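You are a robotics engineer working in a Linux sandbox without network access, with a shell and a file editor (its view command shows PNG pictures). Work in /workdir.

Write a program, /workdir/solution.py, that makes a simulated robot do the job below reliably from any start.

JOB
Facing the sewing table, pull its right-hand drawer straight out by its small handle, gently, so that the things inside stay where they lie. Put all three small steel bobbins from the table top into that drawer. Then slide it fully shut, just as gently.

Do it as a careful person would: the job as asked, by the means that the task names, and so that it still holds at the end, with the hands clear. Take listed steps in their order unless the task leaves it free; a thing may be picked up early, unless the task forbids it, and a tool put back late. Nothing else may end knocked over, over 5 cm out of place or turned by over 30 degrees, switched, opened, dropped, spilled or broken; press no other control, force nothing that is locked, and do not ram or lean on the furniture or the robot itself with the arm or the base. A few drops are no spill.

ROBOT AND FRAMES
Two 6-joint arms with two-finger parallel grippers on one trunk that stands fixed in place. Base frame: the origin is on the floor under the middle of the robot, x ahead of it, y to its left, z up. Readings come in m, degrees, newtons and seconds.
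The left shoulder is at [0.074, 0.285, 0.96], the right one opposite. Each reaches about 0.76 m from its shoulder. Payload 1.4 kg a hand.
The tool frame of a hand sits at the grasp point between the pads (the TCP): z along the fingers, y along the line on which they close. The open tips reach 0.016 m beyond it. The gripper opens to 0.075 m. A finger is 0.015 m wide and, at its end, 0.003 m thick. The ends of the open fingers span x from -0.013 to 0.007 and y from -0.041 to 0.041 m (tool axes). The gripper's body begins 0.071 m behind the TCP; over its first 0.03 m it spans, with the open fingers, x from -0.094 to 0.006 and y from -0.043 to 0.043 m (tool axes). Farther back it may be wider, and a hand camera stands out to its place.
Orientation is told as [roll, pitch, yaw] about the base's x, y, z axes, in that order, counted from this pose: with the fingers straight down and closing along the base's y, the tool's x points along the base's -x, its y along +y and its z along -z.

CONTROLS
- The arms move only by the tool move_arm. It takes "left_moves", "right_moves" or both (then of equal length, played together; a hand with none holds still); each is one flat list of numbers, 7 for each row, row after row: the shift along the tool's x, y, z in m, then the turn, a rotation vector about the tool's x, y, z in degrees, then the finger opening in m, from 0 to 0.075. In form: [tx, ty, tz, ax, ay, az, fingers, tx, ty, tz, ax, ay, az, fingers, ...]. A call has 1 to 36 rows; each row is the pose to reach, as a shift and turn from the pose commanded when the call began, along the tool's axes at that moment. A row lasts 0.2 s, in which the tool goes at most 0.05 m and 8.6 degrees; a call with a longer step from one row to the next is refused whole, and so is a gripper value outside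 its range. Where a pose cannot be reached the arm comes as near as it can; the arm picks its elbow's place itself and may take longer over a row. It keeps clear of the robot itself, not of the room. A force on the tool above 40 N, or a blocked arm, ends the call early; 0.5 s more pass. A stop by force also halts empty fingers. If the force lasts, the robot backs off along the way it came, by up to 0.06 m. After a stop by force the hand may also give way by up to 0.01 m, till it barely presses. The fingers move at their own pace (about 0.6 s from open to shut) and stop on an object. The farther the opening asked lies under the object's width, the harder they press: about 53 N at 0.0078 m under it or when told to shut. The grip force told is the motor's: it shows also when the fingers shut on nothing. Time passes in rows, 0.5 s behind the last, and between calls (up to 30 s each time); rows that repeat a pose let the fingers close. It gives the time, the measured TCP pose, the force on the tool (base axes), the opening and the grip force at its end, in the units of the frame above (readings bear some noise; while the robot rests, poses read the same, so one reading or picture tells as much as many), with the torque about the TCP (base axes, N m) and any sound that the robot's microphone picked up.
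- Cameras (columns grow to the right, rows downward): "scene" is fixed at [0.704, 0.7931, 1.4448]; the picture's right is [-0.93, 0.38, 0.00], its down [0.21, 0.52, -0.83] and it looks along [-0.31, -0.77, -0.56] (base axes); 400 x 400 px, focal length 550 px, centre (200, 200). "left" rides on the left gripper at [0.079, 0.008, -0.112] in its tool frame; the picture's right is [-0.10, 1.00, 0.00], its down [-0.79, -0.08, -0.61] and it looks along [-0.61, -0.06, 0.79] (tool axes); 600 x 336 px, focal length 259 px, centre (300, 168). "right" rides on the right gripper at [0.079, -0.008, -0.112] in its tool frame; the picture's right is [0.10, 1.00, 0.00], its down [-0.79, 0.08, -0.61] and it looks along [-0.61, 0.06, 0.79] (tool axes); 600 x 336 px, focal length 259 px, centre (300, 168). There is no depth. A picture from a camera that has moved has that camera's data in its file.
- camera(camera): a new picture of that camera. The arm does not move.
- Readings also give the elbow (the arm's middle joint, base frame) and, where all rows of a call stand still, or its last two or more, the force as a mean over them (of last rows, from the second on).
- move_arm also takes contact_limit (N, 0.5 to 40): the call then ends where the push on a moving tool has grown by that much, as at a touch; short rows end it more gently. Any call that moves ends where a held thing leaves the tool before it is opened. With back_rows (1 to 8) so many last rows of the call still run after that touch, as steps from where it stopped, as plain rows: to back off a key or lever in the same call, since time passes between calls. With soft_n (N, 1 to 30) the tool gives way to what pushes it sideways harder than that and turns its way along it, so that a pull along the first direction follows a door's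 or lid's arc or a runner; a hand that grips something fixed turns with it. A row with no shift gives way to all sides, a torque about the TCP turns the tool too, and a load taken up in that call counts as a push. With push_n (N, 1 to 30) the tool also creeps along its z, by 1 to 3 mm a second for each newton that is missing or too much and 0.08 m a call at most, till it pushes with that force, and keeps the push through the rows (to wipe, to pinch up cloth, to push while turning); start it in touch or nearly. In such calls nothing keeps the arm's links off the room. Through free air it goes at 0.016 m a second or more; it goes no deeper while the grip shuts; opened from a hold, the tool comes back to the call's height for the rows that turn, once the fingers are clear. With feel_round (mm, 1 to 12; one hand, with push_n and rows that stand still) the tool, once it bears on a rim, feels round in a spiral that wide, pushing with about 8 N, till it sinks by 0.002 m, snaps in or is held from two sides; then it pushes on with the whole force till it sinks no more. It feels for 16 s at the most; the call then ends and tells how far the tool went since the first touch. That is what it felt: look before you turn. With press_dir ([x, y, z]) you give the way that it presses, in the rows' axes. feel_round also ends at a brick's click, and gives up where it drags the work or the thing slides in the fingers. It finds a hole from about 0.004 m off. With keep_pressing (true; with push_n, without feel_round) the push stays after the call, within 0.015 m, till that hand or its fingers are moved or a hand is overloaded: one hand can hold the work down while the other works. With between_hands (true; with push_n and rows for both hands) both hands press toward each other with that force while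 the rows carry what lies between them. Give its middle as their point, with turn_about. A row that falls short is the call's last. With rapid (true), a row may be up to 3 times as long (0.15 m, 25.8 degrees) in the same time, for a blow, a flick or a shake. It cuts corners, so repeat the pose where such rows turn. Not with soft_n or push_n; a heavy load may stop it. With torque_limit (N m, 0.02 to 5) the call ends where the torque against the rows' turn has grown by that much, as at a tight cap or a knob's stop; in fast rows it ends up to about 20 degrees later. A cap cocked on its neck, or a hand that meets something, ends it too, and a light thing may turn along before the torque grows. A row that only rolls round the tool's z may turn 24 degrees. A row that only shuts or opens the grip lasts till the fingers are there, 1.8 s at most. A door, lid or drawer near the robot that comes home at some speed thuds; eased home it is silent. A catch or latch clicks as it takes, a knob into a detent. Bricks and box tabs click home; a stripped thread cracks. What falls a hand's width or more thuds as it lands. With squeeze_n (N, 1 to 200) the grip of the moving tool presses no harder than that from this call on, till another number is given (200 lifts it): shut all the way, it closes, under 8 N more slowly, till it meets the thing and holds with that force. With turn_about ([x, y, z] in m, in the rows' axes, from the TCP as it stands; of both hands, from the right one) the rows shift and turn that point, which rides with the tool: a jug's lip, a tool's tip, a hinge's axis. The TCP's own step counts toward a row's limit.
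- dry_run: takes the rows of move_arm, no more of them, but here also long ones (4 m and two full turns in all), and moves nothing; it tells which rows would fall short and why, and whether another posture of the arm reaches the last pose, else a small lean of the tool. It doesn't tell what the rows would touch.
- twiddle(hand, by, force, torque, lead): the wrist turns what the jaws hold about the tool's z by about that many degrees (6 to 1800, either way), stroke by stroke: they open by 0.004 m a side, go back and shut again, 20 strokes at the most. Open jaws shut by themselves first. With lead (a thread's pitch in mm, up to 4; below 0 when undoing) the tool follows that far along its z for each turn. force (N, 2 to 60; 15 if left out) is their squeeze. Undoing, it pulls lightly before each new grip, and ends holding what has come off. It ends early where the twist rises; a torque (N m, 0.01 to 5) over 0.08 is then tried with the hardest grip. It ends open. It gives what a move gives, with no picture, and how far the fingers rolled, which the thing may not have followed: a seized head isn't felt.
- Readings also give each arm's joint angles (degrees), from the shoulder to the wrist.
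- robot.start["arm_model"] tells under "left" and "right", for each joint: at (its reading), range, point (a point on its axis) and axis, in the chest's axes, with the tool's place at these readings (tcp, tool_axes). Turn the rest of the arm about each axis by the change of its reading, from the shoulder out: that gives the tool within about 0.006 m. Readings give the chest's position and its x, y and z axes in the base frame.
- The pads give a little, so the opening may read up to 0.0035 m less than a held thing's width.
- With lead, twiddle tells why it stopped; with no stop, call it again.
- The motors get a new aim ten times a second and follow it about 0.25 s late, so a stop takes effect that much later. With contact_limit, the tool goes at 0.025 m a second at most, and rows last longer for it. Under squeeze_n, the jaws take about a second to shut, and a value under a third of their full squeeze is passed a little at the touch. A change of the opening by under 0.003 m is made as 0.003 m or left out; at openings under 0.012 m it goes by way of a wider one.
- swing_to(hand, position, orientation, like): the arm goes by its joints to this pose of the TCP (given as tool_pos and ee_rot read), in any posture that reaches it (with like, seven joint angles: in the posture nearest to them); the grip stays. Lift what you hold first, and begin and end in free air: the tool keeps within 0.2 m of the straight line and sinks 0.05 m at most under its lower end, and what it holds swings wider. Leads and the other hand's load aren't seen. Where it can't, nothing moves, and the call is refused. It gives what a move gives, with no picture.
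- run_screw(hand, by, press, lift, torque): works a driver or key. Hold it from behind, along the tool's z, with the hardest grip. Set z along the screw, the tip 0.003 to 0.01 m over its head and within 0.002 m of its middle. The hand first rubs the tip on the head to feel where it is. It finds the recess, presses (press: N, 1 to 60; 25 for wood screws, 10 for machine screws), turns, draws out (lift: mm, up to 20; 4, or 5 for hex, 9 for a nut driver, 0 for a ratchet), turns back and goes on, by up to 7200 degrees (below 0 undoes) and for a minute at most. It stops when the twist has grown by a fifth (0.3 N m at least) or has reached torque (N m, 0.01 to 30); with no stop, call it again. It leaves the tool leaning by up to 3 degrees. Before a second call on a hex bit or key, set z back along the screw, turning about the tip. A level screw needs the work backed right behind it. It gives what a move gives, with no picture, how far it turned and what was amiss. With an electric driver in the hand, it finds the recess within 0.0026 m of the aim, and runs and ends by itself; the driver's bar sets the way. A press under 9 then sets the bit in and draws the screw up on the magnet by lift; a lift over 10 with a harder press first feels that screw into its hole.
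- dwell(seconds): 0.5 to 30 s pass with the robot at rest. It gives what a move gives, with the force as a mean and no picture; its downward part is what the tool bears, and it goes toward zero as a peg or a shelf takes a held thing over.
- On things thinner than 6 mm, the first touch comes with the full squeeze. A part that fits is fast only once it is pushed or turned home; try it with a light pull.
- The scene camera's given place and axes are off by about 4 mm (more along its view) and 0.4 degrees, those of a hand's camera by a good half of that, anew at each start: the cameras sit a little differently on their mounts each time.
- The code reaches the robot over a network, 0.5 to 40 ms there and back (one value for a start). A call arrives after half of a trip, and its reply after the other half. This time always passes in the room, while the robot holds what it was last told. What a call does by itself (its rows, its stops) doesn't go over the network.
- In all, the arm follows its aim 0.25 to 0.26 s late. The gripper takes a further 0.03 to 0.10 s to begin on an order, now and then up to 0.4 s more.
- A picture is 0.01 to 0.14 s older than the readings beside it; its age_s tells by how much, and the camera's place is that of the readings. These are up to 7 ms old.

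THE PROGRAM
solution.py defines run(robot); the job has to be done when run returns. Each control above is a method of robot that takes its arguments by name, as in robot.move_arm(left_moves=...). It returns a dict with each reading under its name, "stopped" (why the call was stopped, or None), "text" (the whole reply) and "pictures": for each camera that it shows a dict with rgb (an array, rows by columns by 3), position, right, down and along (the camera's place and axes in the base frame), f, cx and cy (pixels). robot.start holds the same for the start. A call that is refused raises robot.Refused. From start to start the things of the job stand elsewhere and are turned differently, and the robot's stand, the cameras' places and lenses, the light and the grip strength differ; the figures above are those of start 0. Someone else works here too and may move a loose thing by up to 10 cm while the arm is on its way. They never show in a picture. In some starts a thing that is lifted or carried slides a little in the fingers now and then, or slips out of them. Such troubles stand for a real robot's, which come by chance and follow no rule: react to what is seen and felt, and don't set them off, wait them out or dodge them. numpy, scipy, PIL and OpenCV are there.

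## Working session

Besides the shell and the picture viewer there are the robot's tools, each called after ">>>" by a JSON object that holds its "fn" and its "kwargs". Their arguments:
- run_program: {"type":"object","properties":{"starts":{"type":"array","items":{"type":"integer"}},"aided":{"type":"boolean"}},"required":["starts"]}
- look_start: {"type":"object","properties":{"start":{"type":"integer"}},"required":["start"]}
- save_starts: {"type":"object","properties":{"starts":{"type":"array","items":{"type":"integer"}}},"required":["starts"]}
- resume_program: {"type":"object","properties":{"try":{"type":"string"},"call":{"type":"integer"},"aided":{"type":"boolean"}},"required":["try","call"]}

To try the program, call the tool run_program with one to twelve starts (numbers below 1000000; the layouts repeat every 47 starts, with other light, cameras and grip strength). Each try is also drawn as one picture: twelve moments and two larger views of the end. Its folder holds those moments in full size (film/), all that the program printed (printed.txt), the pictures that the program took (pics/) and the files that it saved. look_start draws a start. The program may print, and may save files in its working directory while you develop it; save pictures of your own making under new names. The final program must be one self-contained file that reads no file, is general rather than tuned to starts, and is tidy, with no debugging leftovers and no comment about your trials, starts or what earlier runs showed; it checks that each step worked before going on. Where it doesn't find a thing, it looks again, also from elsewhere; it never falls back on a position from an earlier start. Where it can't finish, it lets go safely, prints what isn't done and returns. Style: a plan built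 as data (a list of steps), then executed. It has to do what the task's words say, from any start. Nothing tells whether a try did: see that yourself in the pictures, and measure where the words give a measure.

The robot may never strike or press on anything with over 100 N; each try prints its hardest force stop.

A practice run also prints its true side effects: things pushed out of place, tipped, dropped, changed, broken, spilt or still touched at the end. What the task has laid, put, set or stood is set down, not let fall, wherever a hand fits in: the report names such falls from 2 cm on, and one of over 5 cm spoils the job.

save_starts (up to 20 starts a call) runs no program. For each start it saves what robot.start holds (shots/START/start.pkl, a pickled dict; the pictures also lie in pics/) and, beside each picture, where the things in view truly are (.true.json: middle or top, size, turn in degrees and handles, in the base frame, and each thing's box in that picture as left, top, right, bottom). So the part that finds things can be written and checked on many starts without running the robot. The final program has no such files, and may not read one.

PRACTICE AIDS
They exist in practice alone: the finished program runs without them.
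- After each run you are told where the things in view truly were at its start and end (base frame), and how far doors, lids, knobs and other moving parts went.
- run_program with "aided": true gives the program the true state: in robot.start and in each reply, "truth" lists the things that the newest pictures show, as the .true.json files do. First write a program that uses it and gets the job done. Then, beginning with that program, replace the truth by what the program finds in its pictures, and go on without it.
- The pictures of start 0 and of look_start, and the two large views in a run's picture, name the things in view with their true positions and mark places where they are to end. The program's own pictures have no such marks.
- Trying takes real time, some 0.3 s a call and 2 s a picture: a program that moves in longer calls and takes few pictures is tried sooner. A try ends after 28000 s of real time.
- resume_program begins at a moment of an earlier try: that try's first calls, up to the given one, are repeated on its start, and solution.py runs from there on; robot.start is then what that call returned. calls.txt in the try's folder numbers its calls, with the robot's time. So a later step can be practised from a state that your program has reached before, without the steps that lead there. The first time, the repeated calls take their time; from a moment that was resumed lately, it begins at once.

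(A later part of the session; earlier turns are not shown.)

```bash
cd /workdir; mkdir -p dev; cat > dev/summ.py <<'E'
import json,pickle,numpy as np
names={}
for s in range(47):
    th={}
    for c in ['scene','left','right']:
        for t in json.load(open(f'shots/{s}/pics/000_{c}.true.json'))['things']:
            th.setdefault((t['name'],tuple(t.get('centre',t.get('top',[])))),[t,''])[1]+=c[0]
    d=pickle.load(open(f'shots/{s}/start.pkl','rb'))
    print('==',s,'L',d['left_tool_pos'],'R',d['right_tool_pos'],'cam',d['pictures']['scene']['position'],d['pictures']['scene']['f'], d['chest position'])
    oth=[]
    for k,(t,cs) in th.items():
        if 'drawer' in k[0]:
            print('   ',k[0],t['centre'],t.get('handles'),t['axis'],round(np.degrees(np.arctan2(-t['axis'][1],-t['axis'][0]))),t['shut_open'],cs)
        elif k[0]=='bobbin': print('    bob',t['centre'],t['size'],t['tilt'],cs)
        else: oth.append(k[0])
    print('    ',sorted(set(oth)))
E
python3 dev/summ.py
```

```text
== 0 L [0.2712, 0.0239, 0.921] R [0.3292, -0.2173, 0.9967] cam [0.704  0.7931 1.4448] 549.5 [-0.0001, -0.0001, 0.96]
    sewing table right drawer [0.787, -0.211, 0.651] [[0.64, -0.064, 0.67]] [-0.71, 0.71, 0.0] -45 [0.0, 0.34] slr
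    bob [0.595, -0.233, 0.757] [0.022, 0.022, 0.014] 0 slr
    bob [0.604, -0.454, 0.757] [0.022, 0.022, 0.014] 0 slr
    bob [0.539, -0.235, 0.757] [0.022, 0.022, 0.014] 0 slr
     ['rough stone', 'stone tray']
== 1 L [0.3135, 0.1163, 0.9938] R [0.3536, -0.1734, 0.9476] cam [0.4501 1.0457 1.1298] 549.5 [-0.0001, 0.0001, 0.9602]
    sewing table right drawer [0.858, -0.069, 0.651] [[0.711, 0.077, 0.67]] [-0.71, 0.71, 0.0] -45 [0.0, 0.34] slr
    bob [0.688, -0.274, 0.757] [0.022, 0.022, 0.014] 0 slr
    bob [0.771, -0.243, 0.757] [0.022, 0.022, 0.014] 0 slr
    bob [0.684, -0.181, 0.757] [0.022, 0.022, 0.014] 0 slr
     ['pin cushion', 'pot saucer', 'rough stone', 'stone tray', 'stone tumbler power switch']
== 2 L [0.2608, 0.0778, 0.9918] R [0.338, -0.2035, 0.9774] cam [0.4453 0.867  1.4222] 549.5 [-0.0001, 0.0001, 0.96]
    sewing table right drawer [0.787, -0.14, 0.651] [[0.64, 0.007, 0.67]] [-0.71, 0.71, 0.0] -45 [0.0, 0.34] slr
    bob [0.53, -0.168, 0.757] [0.022, 0.022, 0.014] 0 slr
    bob [0.537, -0.247, 0.757] [0.022, 0.022, 0.014] 0 slr
    bob [0.566, -0.36, 0.757] [0.022, 0.022, 0.014] 0 slr
     ['pin cushion', 'rough stone', 'stone tray', 'stone tumbler power switch']
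== 3 L [0.3181, 0.0967, 0.9455] R [0.3623, -0.2549, 0.9206] cam [1.0852 0.5146 1.5645] 549.5 [-0.0002, 0.0, 0.9599]
    sewing table right drawer [0.787, -0.211, 0.651] [[0.64, -0.064, 0.67]] [-0.71, 0.71, 0.0] -45 [0.0, 0.34] slr
    bob [0.551, -0.207, 0.757] [0.022, 0.022, 0.014] 0 slr
    bob [0.503, -0.243, 0.757] [0.022, 0.022, 0.014] 0 slr
    bob [0.527, -0.271, 0.757] [0.022, 0.022, 0.014] 0 slr
     ['pin cushion', 'rough stone', 'stone tray']
== 4 L [0.2673, 0.0616, 0.9874] R [0.3205, -0.231, 0.9839] cam [0.5414 0.6137 1.6721] 544.7 [-0.0001, -0.0002, 0.96]
    sewing table right drawer [0.822, -0.175, 0.651] [[0.676, -0.029, 0.67]] [-0.71, 0.71, 0.0] -45 [0.0, 0.34] slr
    bob [0.661, -0.091, 0.757] [0.022, 0.022, 0.014] 0 slr
    bob [0.542, -0.272, 0.757] [0.022, 0.022, 0.014] 0 slr
    bob [0.54, -0.327, 0.757] [0.022, 0.022, 0.014] 0 slr
     ['rough stone', 'stone tray']
== 5 L [0.3715, 0.1322, 0.9214] R [0.3351, -0.2063, 0.9684] cam [1.0539 0.6483 1.5022] 509.2 [-0.0001, 0.0001, 0.96]
    sewing table right drawer [0.787, -0.14, 0.651] [[0.64, 0.007, 0.67]] [-0.71, 0.71, 0.0] -45 [0.0, 0.34] slr
    bob [0.576, -0.144, 0.757] [0.022, 0.022, 0.014] 0 slr
    bob [0.672, -0.214, 0.757] [0.022, 0.022, 0.014] 0 slr
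    bob [0.451, -0.216, 0.757] [0.022, 0.022, 0.014] 0 slr
     ['pin cushion', 'rough stone', 'stone tray', 'stone tumbler power switch']
== 6 L [0.2663, 0.0572, 0.9728] R [0.3766, -0.2679, 0.9205] cam [0.9553 0.6334 1.5885] 452.0 [-0.0, -0.0002, 0.9602]
    sewing table right drawer [0.787, -0.14, 0.651] [[0.64, 0.007, 0.67]] [-0.71, 0.71, 0.0] -45 [0.0, 0.34] slr
    bob [0.68, -0.239, 0.757] [0.022, 0.022, 0.014] 0 slr
    bob [0.604, -0.32, 0.757] [0.022, 0.022, 0.014] 0 slr
    bob [0.525, -0.31, 0.757] [0.022, 0.022, 0.014] 0 slr
     ['pin cushion', 'pot saucer', 'rough stone', 'sewing machine power switch', 'stone tray']
== 7 L [0.2629, 0.0699, 0.9895] R [0.4087, -0.2495, 0.9202] cam [1.108  0.5459 1.5269] 549.5 [-0.0, 0.0002, 0.9602]
    sewing table right drawer [0.787, -0.211, 0.651] [[0.64, -0.064, 0.67]] [-0.71, 0.71, 0.0] -45 [0.0, 0.34] slr
    bob [0.658, -0.136, 0.757] [0.022, 0.022, 0.014] 0 slr
    bob [0.539, -0.25, 0.757] [0.022, 0.022, 0.014] 0 slr
    bob [0.622, -0.186, 0.757] [0.022, 0.022, 0.014] 0 slr
     ['green patch', 'pin cushion', 'rough stone', 'stone tray']
== 8 L [0.2683, 0.0464, 0.9584] R [0.3558, -0.2928, 0.947] cam [0.6885 0.6141 1.6428] 536.2 [-0.0001, -0.0, 0.96]
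    sewing table right drawer [0.787, -0.211, 0.651] [[0.64, -0.064, 0.67]] [-0.71, 0.71, 0.0] -45 [0.0, 0.34] slr
    bob [0.561, -0.303, 0.757] [0.022, 0.022, 0.014] 0 slr
    bob [0.614, -0.359, 0.757] [0.022, 0.022, 0.014] 0 slr
    bob [0.607, -0.193, 0.757] [0.022, 0.022, 0.014] 0 slr
     ['pin cushion', 'rough stone', 'stone tray', 'stone tumbler power switch']
== 9 L [0.3223, 0.0852, 0.9214] R [0.2289, -0.4949, 0.9875] cam [1.2862 0.5845 1.8384] 549.5 [0.0001, -0.0, 0.9599]
    sewing table right drawer [0.787, -0.211, 0.651] [[0.64, -0.064, 0.67]] [-0.71, 0.71, 0.0] -45 [0.0, 0.34] slr
    bob [0.566, -0.2, 0.757] [0.022, 0.022, 0.014] 0 slr
    bob [0.713, -0.191, 0.757] [0.022, 0.022, 0.014] 0 slr
    bob [0.578, -0.325, 0.757] [0.022, 0.022, 0.014] 0 slr
    potting bench left drawer [0.228, -0.769, 0.751] [[0.082, -0.623, 0.77]] [-0.71, 0.71, 0.0] -45 [0.0, 0.34] slr
     ['clay pot', 'pot saucer', 'rough stone', 'soil scoop', 'stone tray', 'stone tumbler lid']
== 10 L [0.2707, 0.0326, 0.9952] R [0.3141, -0.2925, 0.9746] cam [0.459  0.7744 1.4733] 533.4 [0.0001, 0.0001, 0.9601]
    sewing table right drawer [0.787, -0.211, 0.651] [[0.64, -0.064, 0.67]] [-0.71, 0.71, 0.0] -45 [0.0, 0.34] slr
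    bob [0.537, -0.31, 0.757] [0.022, 0.022, 0.014] 0 slr
    bob [0.622, -0.392, 0.757] [0.022, 0.022, 0.014] 0 slr
    bob [0.747, -0.386, 0.757] [0.022, 0.022, 0.014] 0 slr
     ['pin cushion', 'rough stone', 'stone tray', 'stone tumbler power switch']
== 11 L [0.2729, 0.0152, 0.9564] R [0.3159, -0.2358, 0.9731] cam [0.671  0.5613 1.6974] 549.5 [0.0001, -0.0001, 0.9602]
    sewing table right drawer [0.858, -0.211, 0.651] [[0.711, -0.064, 0.67]] [-0.71, 0.71, 0.0] -45 [0.0, 0.34] slr
    bob [0.548, -0.319, 0.757] [0.022, 0.022, 0.014] 0 slr
    bob [0.508, -0.296, 0.757] [0.022, 0.022, 0.014] 0 slr
    bob [0.609, -0.363, 0.757] [0.022, 0.022, 0.014] 0 slr
     ['rough stone', 'stone tray']
== 12 L [0.3301, 0.0476, 0.922] R [0.2769, -0.5732, 0.9509] cam [ 0.0621 -0.7133  1.7524] 483.5 [0.0, 0.0, 0.9599]
    sewing table right drawer [0.787, -0.211, 0.651] [[0.64, -0.064, 0.67]] [-0.71, 0.71, 0.0] -45 [0.0, 0.34] slr
    bob [0.547, -0.286, 0.757] [0.022, 0.022, 0.014] 0 slr
    bob [0.569, -0.233, 0.757] [0.022, 0.022, 0.014] 0 slr
    bob [0.713, -0.25, 0.757] [0.022, 0.022, 0.014] 0 slr
     ['rough stone', 'stone tray', 'stone tumbler', 'stone tumbler power switch']
== 13 L [0.2619, 0.0786, 0.9923] R [0.3085, -0.2444, 0.9943] cam [0.9887 0.7013 1.4612] 490.9 [-0.0001, 0.0, 0.9599]
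    sewing table right drawer [0.858, -0.211, 0.651] [[0.711, -0.064, 0.67]] [-0.71, 0.71, 0.0] -45 [0.0, 0.34] slr
    bob [0.73, -0.211, 0.757] [0.022, 0.022, 0.014] 0 slr
    bob [0.645, -0.287, 0.757] [0.022, 0.022, 0.014] 0 slr
    bob [0.712, -0.288, 0.757] [0.022, 0.022, 0.014] 0 slr
     ['rough stone', 'stone tray']
== 14 L [0.2685, 0.0467, 0.9956] R [0.3245, -0.2201, 0.9203] cam [0.388  0.8044 1.3582] 529.1 [-0.0003, -0.0, 0.9599]
    sewing table right drawer [0.752, -0.246, 0.651] [[0.605, -0.099, 0.67]] [-0.71, 0.71, 0.0] -45 [0.0, 0.34] slr
    bob [0.72, -0.305, 0.757] [0.022, 0.022, 0.014] 0 slr
    bob [0.598, -0.228, 0.757] [0.022, 0.022, 0.014] 0 slr
    bob [0.46, -0.34, 0.757] [0.022, 0.022, 0.014] 0 slr
     ['pin cushion', 'stone tray']
== 15 L [0.2744, 0.001, 0.9673] R [0.3144, -0.2372, 0.9637] cam [0.391  0.7475 1.3978] 549.5 [-0.0, 0.0001, 0.9598]
    sewing table right drawer [0.787, -0.281, 0.651] [[0.64, -0.135, 0.67]] [-0.71, 0.71, 0.0] -45 [0.0, 0.34] slr
    bob [0.689, -0.265, 0.757] [0.022, 0.022, 0.014] 0 slr
    bob [0.576, -0.375, 0.757] [0.022, 0.022, 0.014] 0 slr
    bob [0.595, -0.454, 0.757] [0.022, 0.022, 0.014] 0 slr
     ['stone tray']
== 16 L [0.3667, 0.1474, 0.9213] R [0.3109, -0.539, 0.9599] cam [0.8185 0.6902 2.0462] 549.5 [0.0001, -0.0001, 0.9598]
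    sewing table right drawer [0.787, -0.14, 0.651] [[0.64, 0.007, 0.67]] [-0.71, 0.71, 0.0] -45 [0.0, 0.34] slr
    bob [0.564, -0.107, 0.757] [0.022, 0.022, 0.014] 0 slr
    bob [0.706, -0.12, 0.757] [0.022, 0.022, 0.014] 0 slr
    bob [0.732, -0.278, 0.757] [0.022, 0.022, 0.014] 0 slr
    potting bench left drawer [0.228, -0.698, 0.751] [[0.082, -0.552, 0.77]] [-0.71, 0.71, 0.0] -45 [0.0, 0.34] slr
     ['clay pot', 'pot saucer', 'rough stone', 'stone tray', 'stone tumbler grit disc', 'stone tumbler power switch']
== 17 L [0.2708, 0.0309, 0.951] R [0.3335, -0.2659, 0.9522] cam [0.6458 0.7449 1.5121] 523.1 [-0.0001, -0.0, 0.96]
    sewing table right drawer [0.858, -0.211, 0.651] [[0.711, -0.064, 0.67]] [-0.71, 0.71, 0.0] -45 [0.0, 0.34] slr
    bob [0.74, -0.243, 0.757] [0.022, 0.022, 0.014] 0 slr
    bob [0.571, -0.385, 0.757] [0.022, 0.022, 0.014] 0 slr
    bob [0.581, -0.281, 0.757] [0.022, 0.022, 0.014] 0 slr
     ['rough stone', 'stone tray']
== 18 L [0.318, 0.0983, 0.9216] R [0.2746, -0.19, 1.0178] cam [1.0515 0.4081 1.692 ] 444.6 [-0.0001, 0.0, 0.9598]
    sewing table right drawer [0.787, -0.14, 0.651] [[0.64, 0.007, 0.67]] [-0.71, 0.71, 0.0] -45 [0.0, 0.34] slr
    bob [0.711, -0.24, 0.757] [0.022, 0.022, 0.014] 0 slr
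    bob [0.638, -0.257, 0.757] [0.022, 0.022, 0.014] 0 slr
    bob [0.569, -0.354, 0.757] [0.022, 0.022, 0.014] 0 slr
     ['rough stone', 'stone tray']
== 19 L [0.3225, 0.0785, 0.9208] R [0.2889, -0.1653, 1.006] cam [1.1196 0.6949 1.395 ] 507.6 [-0.0001, -0.0001, 0.96]
    sewing table right drawer [0.822, -0.175, 0.651] [[0.676, -0.029, 0.67]] [-0.71, 0.71, 0.0] -45 [0.0, 0.34] slr
    bob [0.642, -0.289, 0.757] [0.022, 0.022, 0.014] 0 slr
    bob [0.645, -0.228, 0.757] [0.022, 0.022, 0.014] 0 slr
    bob [0.523, -0.252, 0.757] [0.022, 0.022, 0.014] 0 slr
     ['rough stone', 'stone tray']
== 20 L [0.268, 0.0462, 0.9967] R [0.3172, -0.2355, 0.9526] cam [0.5048 0.6055 1.6624] 536.6 [-0.0001, 0.0, 0.96]
    sewing table right drawer [0.787, -0.211, 0.651] [[0.64, -0.064, 0.67]] [-0.71, 0.71, 0.0] -45 [0.0, 0.34] slr
    bob [0.598, -0.284, 0.757] [0.022, 0.022, 0.014] 0 slr
    bob [0.73, -0.369, 0.757] [0.022, 0.022, 0.014] 0 slr
    bob [0.516, -0.375, 0.757] [0.022, 0.022, 0.014] 0 slr
     ['pin cushion', 'rough stone', 'stone tray']
== 21 L [0.2665, 0.0573, 0.9934] R [0.3987, -0.2747, 0.9203] cam [0.2346 0.693  1.4914] 536.7 [-0.0001, 0.0001, 0.9601]
    sewing table right drawer [0.787, -0.211, 0.651] [[0.64, -0.064, 0.67]] [-0.71, 0.71, 0.0] -45 [0.0, 0.34] slr
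    bob [0.713, -0.216, 0.757] [0.022, 0.022, 0.014] 0 slr
    bob [0.641, -0.344, 0.757] [0.022, 0.022, 0.014] 0 slr
    bob [0.574, -0.342, 0.757] [0.022, 0.022, 0.014] 0 slr
     ['green patch', 'pin cushion', 'rough stone', 'sewing machine power switch', 'sewing machine stitch dial', 'stone tray']
== 22 L [0.2655, 0.0679, 0.992] R [0.3477, -0.1847, 0.9543] cam [-0.1495 -0.5543  1.4732] 413.1 [0.0001, 0.0002, 0.96]
    sewing table right drawer [0.787, -0.14, 0.651] [[0.64, 0.007, 0.67]] [-0.71, 0.71, 0.0] -45 [0.0, 0.34] slr
    bob [0.702, -0.118, 0.757] [0.022, 0.022, 0.014] 0 slr
    bob [0.61, -0.17, 0.757] [0.022, 0.022, 0.014] 0 slr
    bob [0.569, -0.32, 0.757] [0.022, 0.022, 0.014] 0 slr
     ['pin cushion', 'rough stone', 'stone tray']
== 23 L [0.2691, 0.0415, 0.9615] R [0.3651, -0.2268, 0.9546] cam [0.1388 0.6837 1.5382] 457.7 [0.0, 0.0001, 0.9599]
    sewing table right drawer [0.787, -0.14, 0.651] [[0.64, 0.007, 0.67]] [-0.71, 0.71, 0.0] -45 [0.0, 0.34] slr
    bob [0.584, -0.304, 0.757] [0.022, 0.022, 0.014] 0 slr
    bob [0.762, -0.327, 0.757] [0.022, 0.022, 0.014] 0 slr
    bob [0.607, -0.391, 0.757] [0.022, 0.022, 0.014] 0 slr
     ['pin cushion', 'rough stone', 'stone tray']
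== 24 L [0.2685, 0.0533, 0.9836] R [0.2849, -0.2724, 1.0237] cam [0.3471 0.5636 1.6711] 496.3 [-0.0002, -0.0, 0.9599]
    sewing table right drawer [0.787, -0.211, 0.651] [[0.64, -0.064, 0.67]] [-0.71, 0.71, 0.0] -45 [0.0, 0.34] slr
    bob [0.641, -0.351, 0.757] [0.022, 0.022, 0.014] 0 slr
    bob [0.558, -0.322, 0.757] [0.022, 0.022, 0.014] 0 slr
    bob [0.482, -0.303, 0.757] [0.022, 0.022, 0.014] 0 slr
     ['rough stone', 'stone tray']
== 25 L [0.3197, 0.0933, 0.9215] R [0.2522, -0.4743, 1.0023] cam [0.407  0.832  1.4601] 541.7 [-0.0001, 0.0001, 0.9601]
    sewing table right drawer [0.787, -0.14, 0.651] [[0.64, 0.007, 0.67]] [-0.71, 0.71, 0.0] -45 [0.0, 0.34] slr
    bob [0.757, -0.269, 0.757] [0.022, 0.022, 0.014] 0 slr
    bob [0.641, -0.086, 0.757] [0.022, 0.022, 0.014] 0 slr
    bob [0.581, -0.132, 0.757] [0.022, 0.022, 0.014] 0 slr
    potting bench left drawer [0.228, -0.698, 0.751] [[0.082, -0.552, 0.77]] [-0.71, 0.71, 0.0] -45 [0.0, 0.34] slr
     ['clay pot', 'pot saucer', 'rough stone', 'stone tray', 'stone tumbler', 'stone tumbler lid', 'stone tumbler power switch']
== 26 L [0.2686, 0.044, 0.9884] R [0.3135, -0.2387, 0.9581] cam [1.2363 0.5099 1.3758] 471.5 [-0.0001, -0.0, 0.96]
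    sewing table right drawer [0.787, -0.281, 0.651] [[0.64, -0.135, 0.67]] [-0.71, 0.71, 0.0] -45 [0.0, 0.34] slr
    bob [0.686, -0.252, 0.757] [0.022, 0.022, 0.014] 0 slr
    bob [0.73, -0.317, 0.757] [0.022, 0.022, 0.014] 0 slr
    bob [0.692, -0.369, 0.757] [0.022, 0.022, 0.014] 0 slr
     ['rough stone', 'stone tray']
== 27 L [0.3301, 0.0542, 0.9218] R [0.3258, -0.2243, 1.0024] cam [1.1778 0.5981 1.3877] 500.7 [-0.0, 0.0001, 0.9601]
    sewing table right drawer [0.787, -0.211, 0.651] [[0.64, -0.064, 0.67]] [-0.71, 0.71, 0.0] -45 [0.0, 0.34] slr
    bob [0.496, -0.299, 0.757] [0.022, 0.022, 0.014] 0 slr
    bob [0.564, -0.215, 0.757] [0.022, 0.022, 0.014] 0 slr
    bob [0.636, -0.293, 0.757] [0.022, 0.022, 0.014] 0 slr
     ['rough stone', 'stone tray']
== 28 L [0.2706, 0.0283, 0.9216] R [0.2948, -0.2608, 1.0116] cam [-0.1089 -0.8223  1.3774] 537.3 [0.0, 0.0001, 0.96]
    sewing table right drawer [0.752, -0.246, 0.651] [[0.605, -0.099, 0.67]] [-0.71, 0.71, 0.0] -45 [0.0, 0.34] slr
    bob [0.579, -0.223, 0.757] [0.022, 0.022, 0.014] 0 slr
    bob [0.511, -0.245, 0.757] [0.022, 0.022, 0.014] 0 slr
    bob [0.454, -0.363, 0.757] [0.022, 0.022, 0.014] 0 slr
     ['rough stone', 'stone tray']
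== 29 L [0.268, 0.058, 0.9872] R [0.3085, -0.2456, 0.9726] cam [0.2202 0.6804 1.4968] 526.7 [0.0001, 0.0001, 0.9599]
    sewing table right drawer [0.787, -0.211, 0.651] [[0.64, -0.064, 0.67]] [-0.71, 0.71, 0.0] -45 [0.0, 0.34] slr
    bob [0.74, -0.322, 0.757] [0.022, 0.022, 0.014] 0 slr
    bob [0.65, -0.235, 0.757] [0.022, 0.022, 0.014] 0 slr
    bob [0.507, -0.269, 0.757] [0.022, 0.022, 0.014] 0 slr
     ['rough stone', 'stone tray']
== 30 L [0.3275, 0.0695, 0.9213] R [0.3816, -0.188, 0.9207] cam [0.2632 0.77   1.4753] 526.5 [-0.0, -0.0, 0.9599]
    sewing table right drawer [0.787, -0.14, 0.651] [[0.64, 0.007, 0.67]] [-0.71, 0.71, 0.0] -45 [0.0, 0.34] slr
    bob [0.75, -0.257, 0.757] [0.022, 0.022, 0.014] 0 slr
    bob [0.654, -0.204, 0.757] [0.022, 0.022, 0.014] 0 slr
    bob [0.686, -0.24, 0.757] [0.022, 0.022, 0.014] 0 slr
     ['pin cushion', 'rough stone', 'sewing machine power switch', 'stone tray']
== 31 L [0.2714, 0.0327, 0.9205] R [0.3552, -0.2816, 0.943] cam [0.5016 0.7249 1.4571] 508.8 [-0.0001, 0.0001, 0.9601]
    sewing table right drawer [0.787, -0.281, 0.651] [[0.64, -0.135, 0.67]] [-0.71, 0.71, 0.0] -45 [0.0, 0.34] slr
    bob [0.735, -0.315, 0.757] [0.022, 0.022, 0.014] 0 slr
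    bob [0.613, -0.412, 0.757] [0.022, 0.022, 0.014] 0 slr
    bob [0.55, -0.447, 0.757] [0.022, 0.022, 0.014] 0 slr
     ['pin cushion', 'rough stone', 'stone tray']
== 32 L [0.2653, 0.0586, 0.999] R [0.279, -0.1826, 1.0126] cam [1.0489 0.6636 1.5041] 499.1 [0.0, -0.0, 0.9599]
    sewing table right drawer [0.787, -0.14, 0.651] [[0.64, 0.007, 0.67]] [-0.71, 0.71, 0.0] -45 [0.0, 0.34] slr
    bob [0.549, -0.16, 0.757] [0.022, 0.022, 0.014] 0 slr
    bob [0.599, -0.354, 0.757] [0.022, 0.022, 0.014] 0 slr
    bob [0.61, -0.231, 0.757] [0.022, 0.022, 0.014] 0 slr
     ['rough stone', 'stone tray']
== 33 L [0.3069, 0.1337, 1.0155] R [0.2832, -0.1758, 0.9965] cam [1.186  0.6722 1.361 ] 544.6 [0.0, -0.0002, 0.9599]
    sewing table right drawer [0.787, -0.14, 0.651] [[0.64, 0.007, 0.67]] [-0.71, 0.71, 0.0] -45 [0.0, 0.34] slr
    bob [0.604, -0.115, 0.757] [0.022, 0.022, 0.014] 0 slr
    bob [0.516, -0.212, 0.757] [0.022, 0.022, 0.014] 0 slr
    bob [0.611, -0.205, 0.757] [0.022, 0.022, 0.014] 0 slr
     ['rough stone', 'stone tray']
== 34 L [0.3246, 0.0838, 0.921] R [0.3958, -0.2671, 0.9199] cam [0.5426 0.3426 1.847 ] 460.4 [0.0002, -0.0, 0.96]
    sewing table right drawer [0.787, -0.14, 0.651] [[0.64, 0.007, 0.67]] [-0.71, 0.71, 0.0] -45 [0.0, 0.34] slr
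    bob [0.713, -0.315, 0.757] [0.022, 0.022, 0.014] 0 slr
    bob [0.791, -0.297, 0.757] [0.022, 0.022, 0.014] 0 slr
    bob [0.54, -0.232, 0.757] [0.022, 0.022, 0.014] 0 slr
     ['pin cushion', 'rough stone', 'sewing machine hand wheel', 'sewing machine power switch', 'sewing machine stitch dial', 'stone tray', 'stone tumbler power switch']
== 35 L [0.327, 0.0777, 0.9209] R [0.348, -0.2659, 0.9205] cam [1.24   0.496  1.4157] 542.7 [0.0001, -0.0001, 0.96]
    sewing table right drawer [0.787, -0.211, 0.651] [[0.64, -0.064, 0.67]] [-0.71, 0.71, 0.0] -45 [0.0, 0.34] slr
    bob [0.689, -0.181, 0.757] [0.022, 0.022, 0.014] 0 slr
    bob [0.559, -0.192, 0.757] [0.022, 0.022, 0.014] 0 slr
    bob [0.457, -0.316, 0.757] [0.022, 0.022, 0.014] 0 slr
     ['pin cushion', 'rough stone', 'stone tray']
== 36 L [0.3111, 0.1241, 0.9949] R [0.3414, -0.1969, 0.9558] cam [0.371  0.7724 1.5208] 522.4 [-0.0002, 0.0002, 0.9601]
    sewing table right drawer [0.787, -0.14, 0.651] [[0.64, 0.007, 0.67]] [-0.71, 0.71, 0.0] -45 [0.0, 0.34] slr
    bob [0.687, -0.105, 0.757] [0.022, 0.022, 0.014] 0 slr
    bob [0.616, -0.146, 0.757] [0.022, 0.022, 0.014] 0 slr
    bob [0.595, -0.321, 0.757] [0.022, 0.022, 0.014] 0 slr
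     ['pin cushion', 'rough stone', 'stone tray']
== 37 L [0.3287, 0.0551, 0.922] R [0.2325, -0.4933, 0.9976] cam [0.9645 0.3967 1.6998] 526.7 [0.0001, -0.0, 0.9599]
    sewing table right drawer [0.787, -0.211, 0.651] [[0.64, -0.064, 0.67]] [-0.71, 0.71, 0.0] -45 [0.0, 0.34] slr
    bob [0.657, -0.177, 0.757] [0.022, 0.022, 0.014] 0 slr
    bob [0.52, -0.279, 0.757] [0.022, 0.022, 0.014] 0 slr
    bob [0.598, -0.177, 0.757] [0.022, 0.022, 0.014] 0 slr
    potting bench left drawer [0.228, -0.769, 0.751] [[0.082, -0.623, 0.77]] [-0.71, 0.71, 0.0] -45 [0.0, 0.34] slr
     ['clay pot', 'pot saucer', 'rough stone', 'stone tray', 'stone tumbler', 'stone tumbler lid']
== 38 L [0.2703, 0.0305, 0.9534] R [0.3155, -0.2364, 0.9955] cam [0.9962 0.6479 1.4244] 502.0 [-0.0001, -0.0001, 0.96]
    sewing table right drawer [0.752, -0.246, 0.651] [[0.605, -0.099, 0.67]] [-0.71, 0.71, 0.0] -45 [0.0, 0.34] slr
    bob [0.505, -0.32, 0.757] [0.022, 0.022, 0.014] 0 slr
    bob [0.64, -0.265, 0.757] [0.022, 0.022, 0.014] 0 slr
    bob [0.443, -0.346, 0.757] [0.022, 0.022, 0.014] 0 slr
     ['rough stone', 'stone tray']
== 39 L [0.2627, 0.0715, 0.9727] R [0.2285, -0.4971, 0.989] cam [0.068  0.7384 1.4135] 549.5 [-0.0001, -0.0001, 0.96]
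    sewing table right drawer [0.822, -0.175, 0.651] [[0.676, -0.029, 0.67]] [-0.71, 0.71, 0.0] -45 [0.0, 0.34] slr
    bob [0.564, -0.199, 0.757] [0.022, 0.022, 0.014] 0 slr
    bob [0.665, -0.308, 0.757] [0.022, 0.022, 0.014] 0 slr
    bob [0.655, -0.366, 0.757] [0.022, 0.022, 0.014] 0 slr
    potting bench left drawer [0.264, -0.734, 0.751] [[0.117, -0.587, 0.77]] [-0.71, 0.71, 0.0] -45 [0.0, 0.34] slr
     ['clay pot', 'pot saucer', 'rough stone', 'stone tray', 'stone tumbler', 'stone tumbler lid']
== 40 L [0.3224, 0.0821, 0.9596] R [0.311, -0.2417, 1.015] cam [0.53   0.7532 1.5032] 490.0 [0.0, 0.0001, 0.9599]
    sewing table right drawer [0.787, -0.211, 0.651] [[0.64, -0.064, 0.67]] [-0.71, 0.71, 0.0] -45 [0.0, 0.34] slr
    bob [0.761, -0.417, 0.757] [0.022, 0.022, 0.014] 0 slr
    bob [0.709, -0.23, 0.757] [0.022, 0.022, 0.014] 0 slr
    bob [0.532, -0.267, 0.757] [0.022, 0.022, 0.014] 0 slr
     ['rough stone', 'stone tray']
== 41 L [0.3309, 0.0543, 0.921] R [0.2812, -0.1797, 1.011] cam [0.9891 0.8713 1.7851] 549.5 [0.0001, -0.0001, 0.9601]
    sewing table right drawer [0.822, -0.246, 0.651] [[0.676, -0.099, 0.67]] [-0.71, 0.71, 0.0] -45 [0.0, 0.34] slr
    bob [0.725, -0.254, 0.757] [0.022, 0.022, 0.014] 0 slr
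    bob [0.592, -0.251, 0.757] [0.022, 0.022, 0.014] 0 slr
    bob [0.622, -0.31, 0.757] [0.022, 0.022, 0.014] 0 slr
     ['rough stone']
== 42 L [0.2681, 0.0586, 0.9784] R [0.3235, -0.2256, 0.9788] cam [1.1219 0.361  1.6426] 511.2 [0.0, 0.0, 0.9599]
    sewing table right drawer [0.787, -0.211, 0.651] [[0.64, -0.064, 0.67]] [-0.71, 0.71, 0.0] -45 [0.0, 0.34] slr
    bob [0.624, -0.139, 0.757] [0.022, 0.022, 0.014] 0 slr
    bob [0.541, -0.203, 0.757] [0.022, 0.022, 0.014] 0 slr
    bob [0.602, -0.31, 0.757] [0.022, 0.022, 0.014] 0 slr
     ['rough stone', 'stone tray']
== 43 L [0.3279, 0.0567, 0.9224] R [0.2297, -0.497, 1.0011] cam [0.8707 0.5044 1.669 ] 483.4 [0.0002, 0.0002, 0.9601]
    sewing table right drawer [0.787, -0.211, 0.651] [[0.64, -0.064, 0.67]] [-0.71, 0.71, 0.0] -45 [0.0, 0.34] slr
    bob [0.687, -0.168, 0.757] [0.022, 0.022, 0.014] 0 slr
    bob [0.642, -0.242, 0.757] [0.022, 0.022, 0.014] 0 slr
    bob [0.583, -0.311, 0.757] [0.022, 0.022, 0.014] 0 slr
    potting bench left drawer [0.228, -0.769, 0.751] [[0.082, -0.623, 0.77]] [-0.71, 0.71, 0.0] -45 [0.0, 0.34] slr
     ['clay pot', 'pot saucer', 'rough stone', 'stone tray', 'stone tumbler lid', 'stone tumbler power switch']
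== 44 L [0.319, 0.1014, 0.9734] R [0.3395, -0.1993, 0.9804] cam [0.672  0.7766 1.4966] 516.7 [-0.0, 0.0, 0.96]
    sewing table right drawer [0.822, -0.175, 0.651] [[0.676, -0.029, 0.67]] [-0.71, 0.71, 0.0] -45 [0.0, 0.34] slr
    bob [0.698, -0.158, 0.757] [0.022, 0.022, 0.014] 0 slr
    bob [0.658, -0.122, 0.757] [0.022, 0.022, 0.014] 0 slr
    bob [0.536, -0.314, 0.757] [0.022, 0.022, 0.014] 0 slr
     ['rough stone', 'stone tray']
== 45 L [0.2685, 0.0446, 0.9689] R [0.3687, -0.3276, 0.9454] cam [0.5345 0.792  1.4527] 549.5 [0.0001, -0.0001, 0.9599]
    sewing table right drawer [0.787, -0.211, 0.651] [[0.64, -0.064, 0.67]] [-0.71, 0.71, 0.0] -45 [0.0, 0.34] slr
    bob [0.595, -0.286, 0.757] [0.022, 0.022, 0.014] 0 slr
    bob [0.519, -0.339, 0.757] [0.022, 0.022, 0.014] 0 slr
    bob [0.496, -0.245, 0.757] [0.022, 0.022, 0.014] 0 slr
     ['pin cushion', 'rough stone', 'stone tray', 'stone tumbler power switch']
== 46 L [0.3761, 0.1201, 0.9224] R [0.3757, -0.267, 0.9205] cam [1.0843 0.6924 1.432 ] 521.2 [-0.0001, 0.0001, 0.96]
    sewing table right drawer [0.787, -0.14, 0.651] [[0.64, 0.007, 0.67]] [-0.71, 0.71, 0.0] -45 [0.0, 0.34] slr
    bob [0.529, -0.14, 0.757] [0.022, 0.022, 0.014] 0 slr
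    bob [0.613, -0.269, 0.757] [0.022, 0.022, 0.014] 0 slr
    bob [0.516, -0.28, 0.757] [0.022, 0.022, 0.014] 0 slr
     ['pin cushion', 'pot saucer', 'rough stone', 'stone tray', 'stone tumbler power switch']
```

```bash
cd /workdir; cat > dev/sheet.py <<'E'
import pickle,numpy as np,cv2
for k in range(4):
    ims=[]
    for s in range(12*k,12*k+12):
        if s>46: ims.append(np.zeros((400,400,3),np.uint8)); continue
        d=pickle.load(open(f'shots/{s}/start.pkl','rb'))
        im=np.ascontiguousarray(d['pictures']['scene']['rgb'][:,:,::-1])
        cv2.putText(im,str(s),(5,20),0,0.7,(0,255,255),2)
        ims.append(im)
    cv2.imwrite(f'dev/scene{k}.jpg',np.vstack([np.hstack(ims[i*4:i*4+4]) for i in range(3)]),[1,92])
E
python3 dev/sheet.py
```

```text
(no output)
```

View /workdir/dev/scene0.jpg

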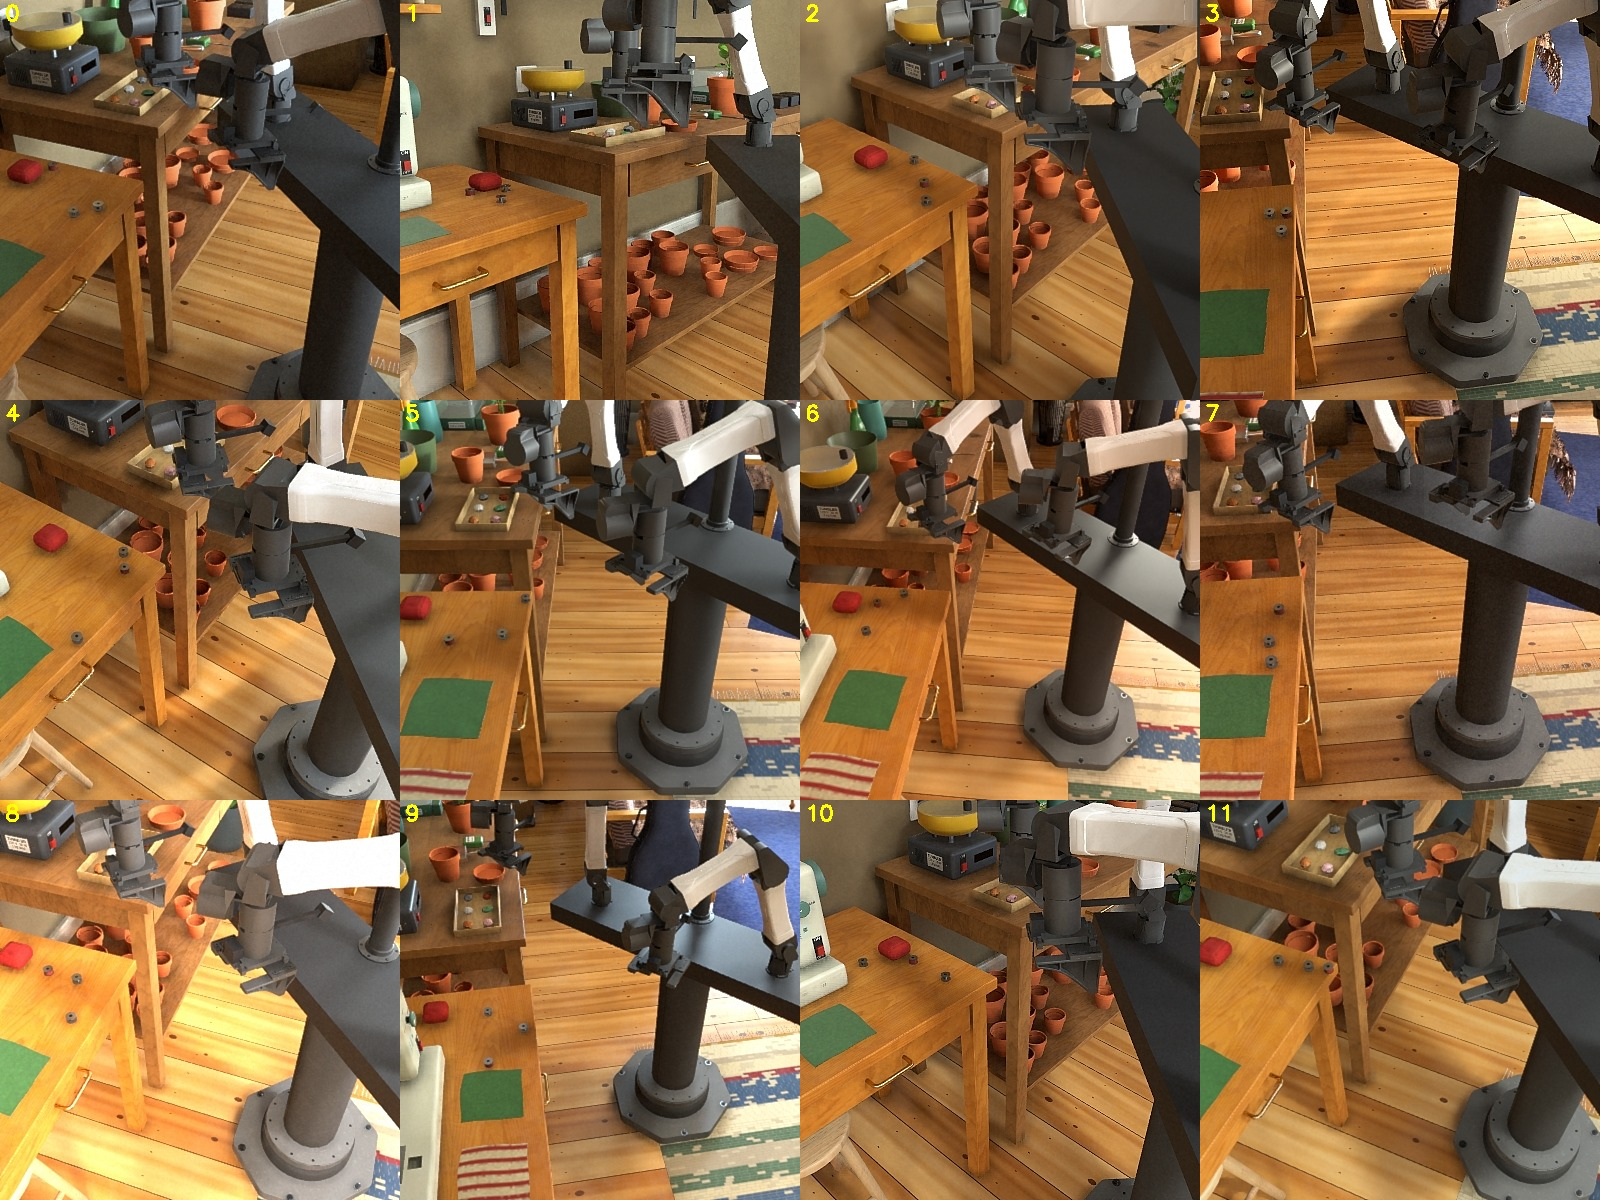

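View /workdir/dev/scene1.jpg

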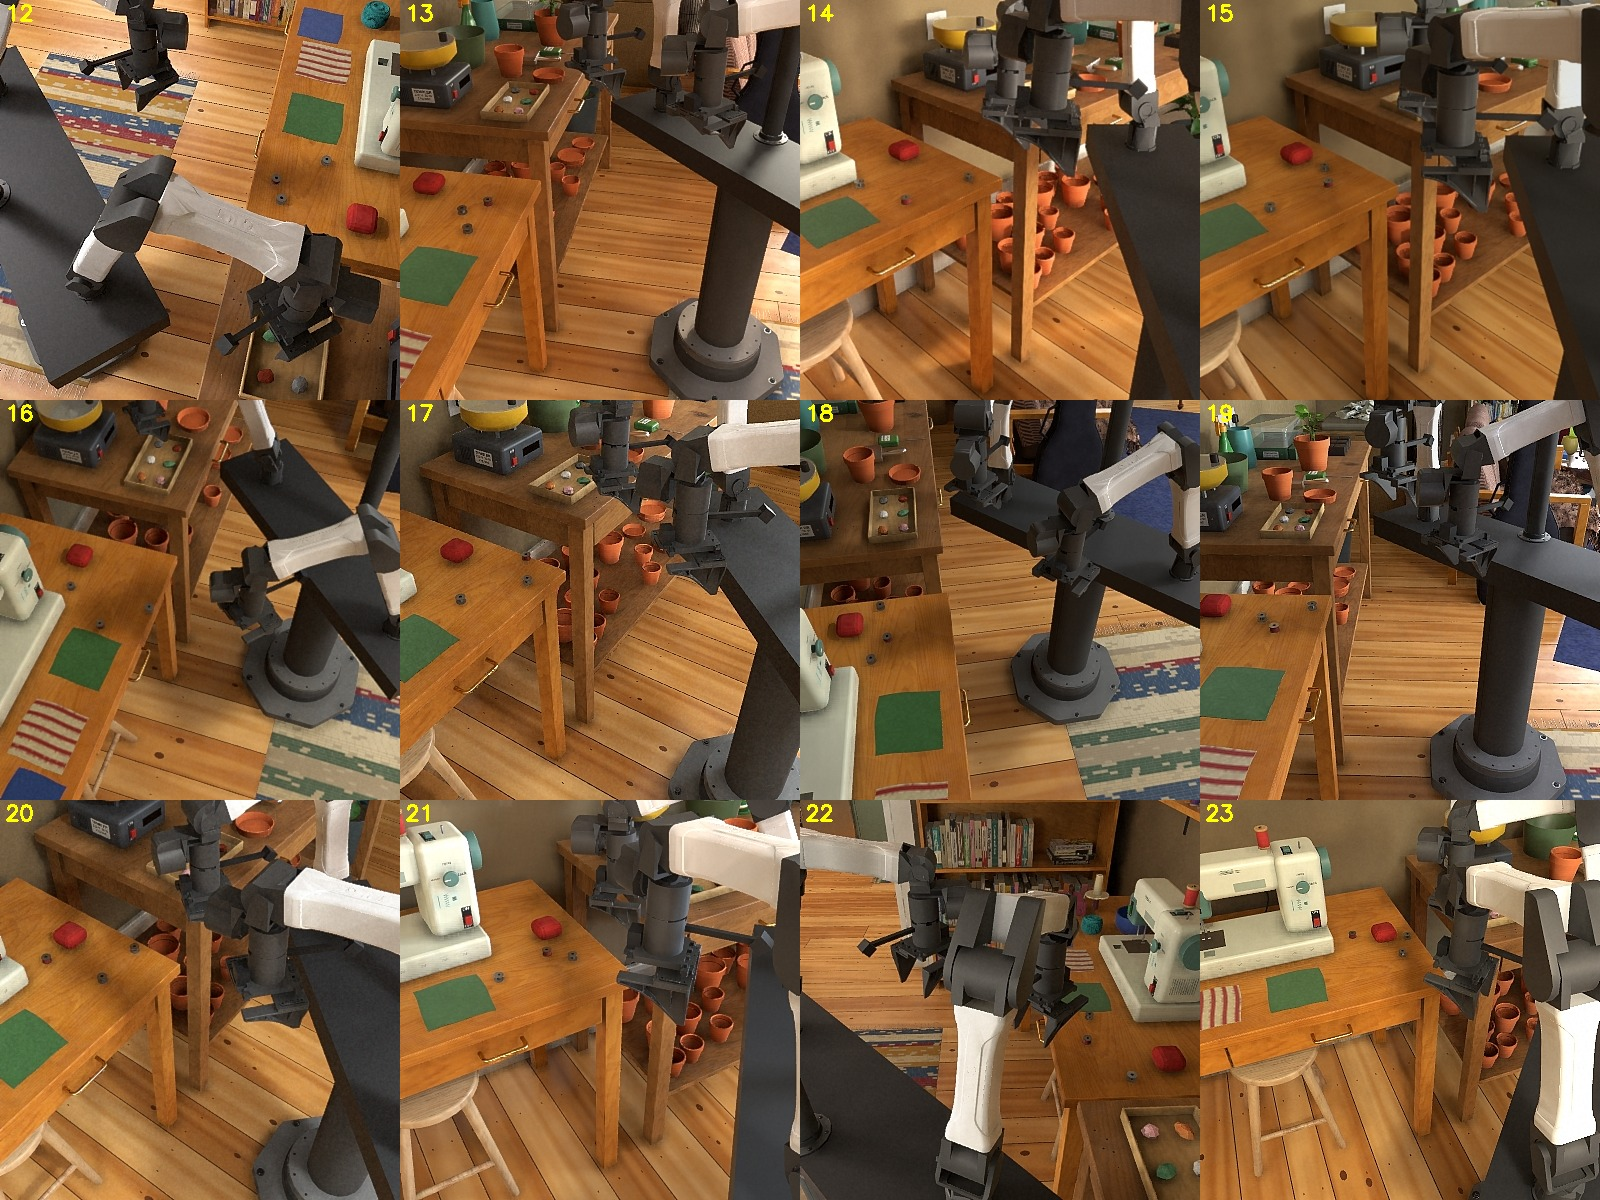

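```bash
cd /workdir; cat > dev/sheet2.py <<'E'
import pickle,numpy as np,cv2
ims=[]
for s in [1,2,3,8,9,12]:
    d=pickle.load(open(f'shots/{s}/start.pkl','rb'))
    row=[]
    for c in ['left','right']:
        im=np.ascontiguousarray(d['pictures'][c]['rgb'][:,:,::-1])
        cv2.putText(im,str(s)+c,(5,20),0,0.7,(0,255,255),2)
        row.append(im)
    ims+=row
cv2.imwrite(f'dev/hands.jpg',np.vstack([np.hstack(ims[i*3:i*3+3]) for i in range(4)]),[1,92])
for s in range(47):
    d=pickle.load(open(f'shots/{s}/start.pkl','rb'))
    print(s,d['pictures']['left']['f'],d['pictures']['right']['f'],d['pictures']['left']['rgb'].shape, d['left_ee_rot'],d['right_ee_rot'], d['arm_model']['right']['point'][0],d['arm_model']['left']['point'][0])
E
python3 dev/sheet2.py
```

```text
0 259.3 259.3 (336, 600, 3) [0.7, 0.0, -0.2] [0.3, 0.0, -0.1] [0.06, -0.3, -0.0409] [0.06, 0.3, -0.0409]
1 259.3 259.3 (336, 600, 3) [0.1, -0.5, -0.3] [0.5, -0.1, 0.1] [0.06, -0.3, -0.0409] [0.06, 0.3, -0.0409]
2 259.3 259.3 (336, 600, 3) [-0.5, 0.1, -0.2] [0.4, -0.1, 0.0] [0.06, -0.3, -0.0409] [0.06, 0.3, -0.0409]
3 259.3 259.3 (336, 600, 3) [-0.4, 0.2, -0.3] [0.4, -0.1, -0.1] [0.06, -0.3, -0.0409] [0.06, 0.3, -0.0409]
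4 259.3 259.3 (336, 600, 3) [-0.3, -0.6, -0.1] [0.5, -0.4, -0.1] [0.06, -0.3, -0.0409] [0.06, 0.3, -0.0409]
5 259.3 259.3 (336, 600, 3) [0.2, -0.3, -0.2] [0.4, 0.2, 0.0] [0.06, -0.3, -0.0409] [0.06, 0.3, -0.0409]
6 259.3 259.3 (336, 600, 3) [0.9, 0.1, -0.1] [0.3, -0.1, 0.0] [0.06, -0.3, -0.0409] [0.06, 0.3, -0.0409]
7 259.3 259.3 (336, 600, 3) [-0.6, 0.1, -0.2] [0.4, -0.3, 0.0] [0.06, -0.3, -0.0409] [0.06, 0.3, -0.0409]
8 259.3 259.3 (336, 600, 3) [-0.5, 0.1, -0.2] [0.4, -0.4, -0.1] [0.06, -0.3, -0.0409] [0.06, 0.3, -0.0409]
9 259.3 259.3 (336, 600, 3) [-0.5, 0.2, 0.0] [-0.6, 0.1, -0.3] [0.06, -0.3, -0.0409] [0.06, 0.3, -0.0409]
10 259.3 259.3 (336, 600, 3) [-0.9, -0.1, -0.2] [0.4, -0.2, 0.1] [0.06, -0.3, -0.0409] [0.06, 0.3, -0.0409]
11 259.3 259.3 (336, 600, 3) [-0.1, -0.4, -0.2] [0.5, -0.1, 0.1] [0.06, -0.3, -0.0409] [0.06, 0.3, -0.0409]
12 259.3 259.3 (336, 600, 3) [-0.7, -0.2, -0.2] [-0.8, 0.0, -0.2] [0.06, -0.3, -0.0409] [0.06, 0.3, -0.0409]
13 259.3 259.3 (336, 600, 3) [-0.1, -0.2, -0.1] [0.5, 0.1, 0.1] [0.06, -0.3, -0.0409] [0.06, 0.3, -0.0409]
14 259.3 259.3 (336, 600, 3) [-0.6, 0.0, -0.1] [0.2, 0.8, 0.0] [0.06, -0.3, -0.0409] [0.06, 0.3, -0.0409]
15 259.3 259.3 (336, 600, 3) [-0.2, -0.6, -0.1] [0.5, 0.0, 0.1] [0.06, -0.3, -0.0409] [0.06, 0.3, -0.0409]
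16 259.3 259.3 (336, 600, 3) [0.3, -0.4, -0.3] [-0.8, -0.1, -0.2] [0.06, -0.3, -0.0409] [0.06, 0.3, -0.0409]
17 259.3 259.3 (336, 600, 3) [-0.7, -0.1, -0.1] [0.3, -0.2, -0.1] [0.06, -0.3, -0.0409] [0.06, 0.3, -0.0409]
18 259.3 259.3 (336, 600, 3) [-0.4, 0.0, -0.1] [0.5, -0.1, 0.0] [0.06, -0.3, -0.0409] [0.06, 0.3, -0.0409]
19 259.3 259.3 (336, 600, 3) [-0.2, 0.3, -0.3] [0.3, 0.0, 0.1] [0.06, -0.3, -0.0409] [0.06, 0.3, -0.0409]
20 259.3 259.3 (336, 600, 3) [-0.5, 0.1, -0.2] [0.4, -0.3, -0.2] [0.06, -0.3, -0.0409] [0.06, 0.3, -0.0409]
21 259.3 259.3 (336, 600, 3) [-0.4, 0.0, -0.2] [0.4, -0.3, 0.0] [0.06, -0.3, -0.0409] [0.06, 0.3, -0.0409]
22 259.3 259.3 (336, 600, 3) [-0.1, -0.5, -0.1] [0.3, 0.2, 0.0] [0.06, -0.3, -0.0409] [0.06, 0.3, -0.0409]
23 259.3 259.3 (336, 600, 3) [-0.6, 0.0, -0.2] [0.6, -0.2, 0.0] [0.06, -0.3, -0.0409] [0.06, 0.3, -0.0409]
24 259.3 259.3 (336, 600, 3) [0.1, -0.3, -0.2] [0.4, -0.1, 0.0] [0.06, -0.3, -0.0409] [0.06, 0.3, -0.0409]
25 259.3 259.3 (336, 600, 3) [-0.7, -0.1, -0.2] [-0.4, 0.3, 0.1] [0.06, -0.3, -0.0409] [0.06, 0.3, -0.0409]
26 259.3 259.3 (336, 600, 3) [-0.7, 0.1, -0.1] [0.4, 0.0, -0.1] [0.06, -0.3, -0.0409] [0.06, 0.3, -0.0409]
27 259.3 259.3 (336, 600, 3) [0.1, -0.4, -0.1] [0.5, -0.6, -0.1] [0.06, -0.3, -0.0409] [0.06, 0.3, -0.0409]
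28 259.3 259.3 (336, 600, 3) [-0.6, 0.2, -0.1] [0.3, 0.2, 0.0] [0.06, -0.3, -0.0409] [0.06, 0.3, -0.0409]
29 259.3 259.3 (336, 600, 3) [0.2, -0.3, 0.0] [0.4, -0.1, 0.0] [0.06, -0.3, -0.0409] [0.06, 0.3, -0.0409]
30 259.3 259.3 (336, 600, 3) [0.1, -0.5, -0.1] [0.5, -0.1, 0.2] [0.06, -0.3, -0.0409] [0.06, 0.3, -0.0409]
31 259.3 259.3 (336, 600, 3) [0.4, -0.2, -0.2] [0.4, -0.1, 0.2] [0.06, -0.3, -0.0409] [0.06, 0.3, -0.0409]
32 259.3 259.3 (336, 600, 3) [-0.4, 0.2, -0.2] [0.4, 0.1, -0.1] [0.06, -0.3, -0.0409] [0.06, 0.3, -0.0409]
33 259.3 259.3 (336, 600, 3) [0.2, -0.3, -0.1] [0.3, 0.0, -0.1] [0.06, -0.3, -0.0409] [0.06, 0.3, -0.0409]
34 259.3 259.3 (336, 600, 3) [0.2, -0.3, 0.0] [0.4, -0.5, -0.1] [0.06, -0.3, -0.0409] [0.06, 0.3, -0.0409]
35 259.3 259.3 (336, 600, 3) [0.1, -0.5, 0.1] [0.4, 0.7, 0.1] [0.06, -0.3, -0.0409] [0.06, 0.3, -0.0409]
36 259.3 259.3 (336, 600, 3) [0.0, -0.5, -0.2] [0.4, 0.1, 0.0] [0.06, -0.3, -0.0409] [0.06, 0.3, -0.0409]
37 259.3 259.3 (336, 600, 3) [-0.6, -0.1, -0.2] [-0.5, 0.2, -0.2] [0.06, -0.3, -0.0409] [0.06, 0.3, -0.0409]
38 259.3 259.3 (336, 600, 3) [-0.5, 0.0, -0.1] [0.3, 0.0, -0.1] [0.06, -0.3, -0.0409] [0.06, 0.3, -0.0409]
39 259.3 259.3 (336, 600, 3) [-0.5, 0.1, -0.2] [-0.6, -0.1, -0.1] [0.06, -0.3, -0.0409] [0.06, 0.3, -0.0409]
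40 259.3 259.3 (336, 600, 3) [-0.3, 0.0, -0.2] [0.5, 0.0, 0.0] [0.06, -0.3, -0.0409] [0.06, 0.3, -0.0409]
41 259.3 259.3 (336, 600, 3) [0.1, -0.5, -0.1] [0.5, -0.1, 0.0] [0.06, -0.3, -0.0409] [0.06, 0.3, -0.0409]
42 259.3 259.3 (336, 600, 3) [0.1, -0.4, 0.0] [0.6, -0.3, 0.0] [0.06, -0.3, -0.0409] [0.06, 0.3, -0.0409]
43 259.3 259.3 (336, 600, 3) [-0.5, 0.0, -0.2] [-0.6, 0.2, -0.2] [0.06, -0.3, -0.0409] [0.06, 0.3, -0.0409]
44 259.3 259.3 (336, 600, 3) [0.6, -0.1, 0.1] [0.4, 0.1, 0.1] [0.06, -0.3, -0.0409] [0.06, 0.3, -0.0409]
45 259.3 259.3 (336, 600, 3) [-0.7, 0.0, -0.1] [0.3, -0.1, 0.5] [0.06, -0.3, -0.0409] [0.06, 0.3, -0.0409]
46 259.3 259.3 (336, 600, 3) [-0.9, -0.6, -0.3] [0.3, -0.3, -0.1] [0.06, -0.3, -0.0409] [0.06, 0.3, -0.0409]
```

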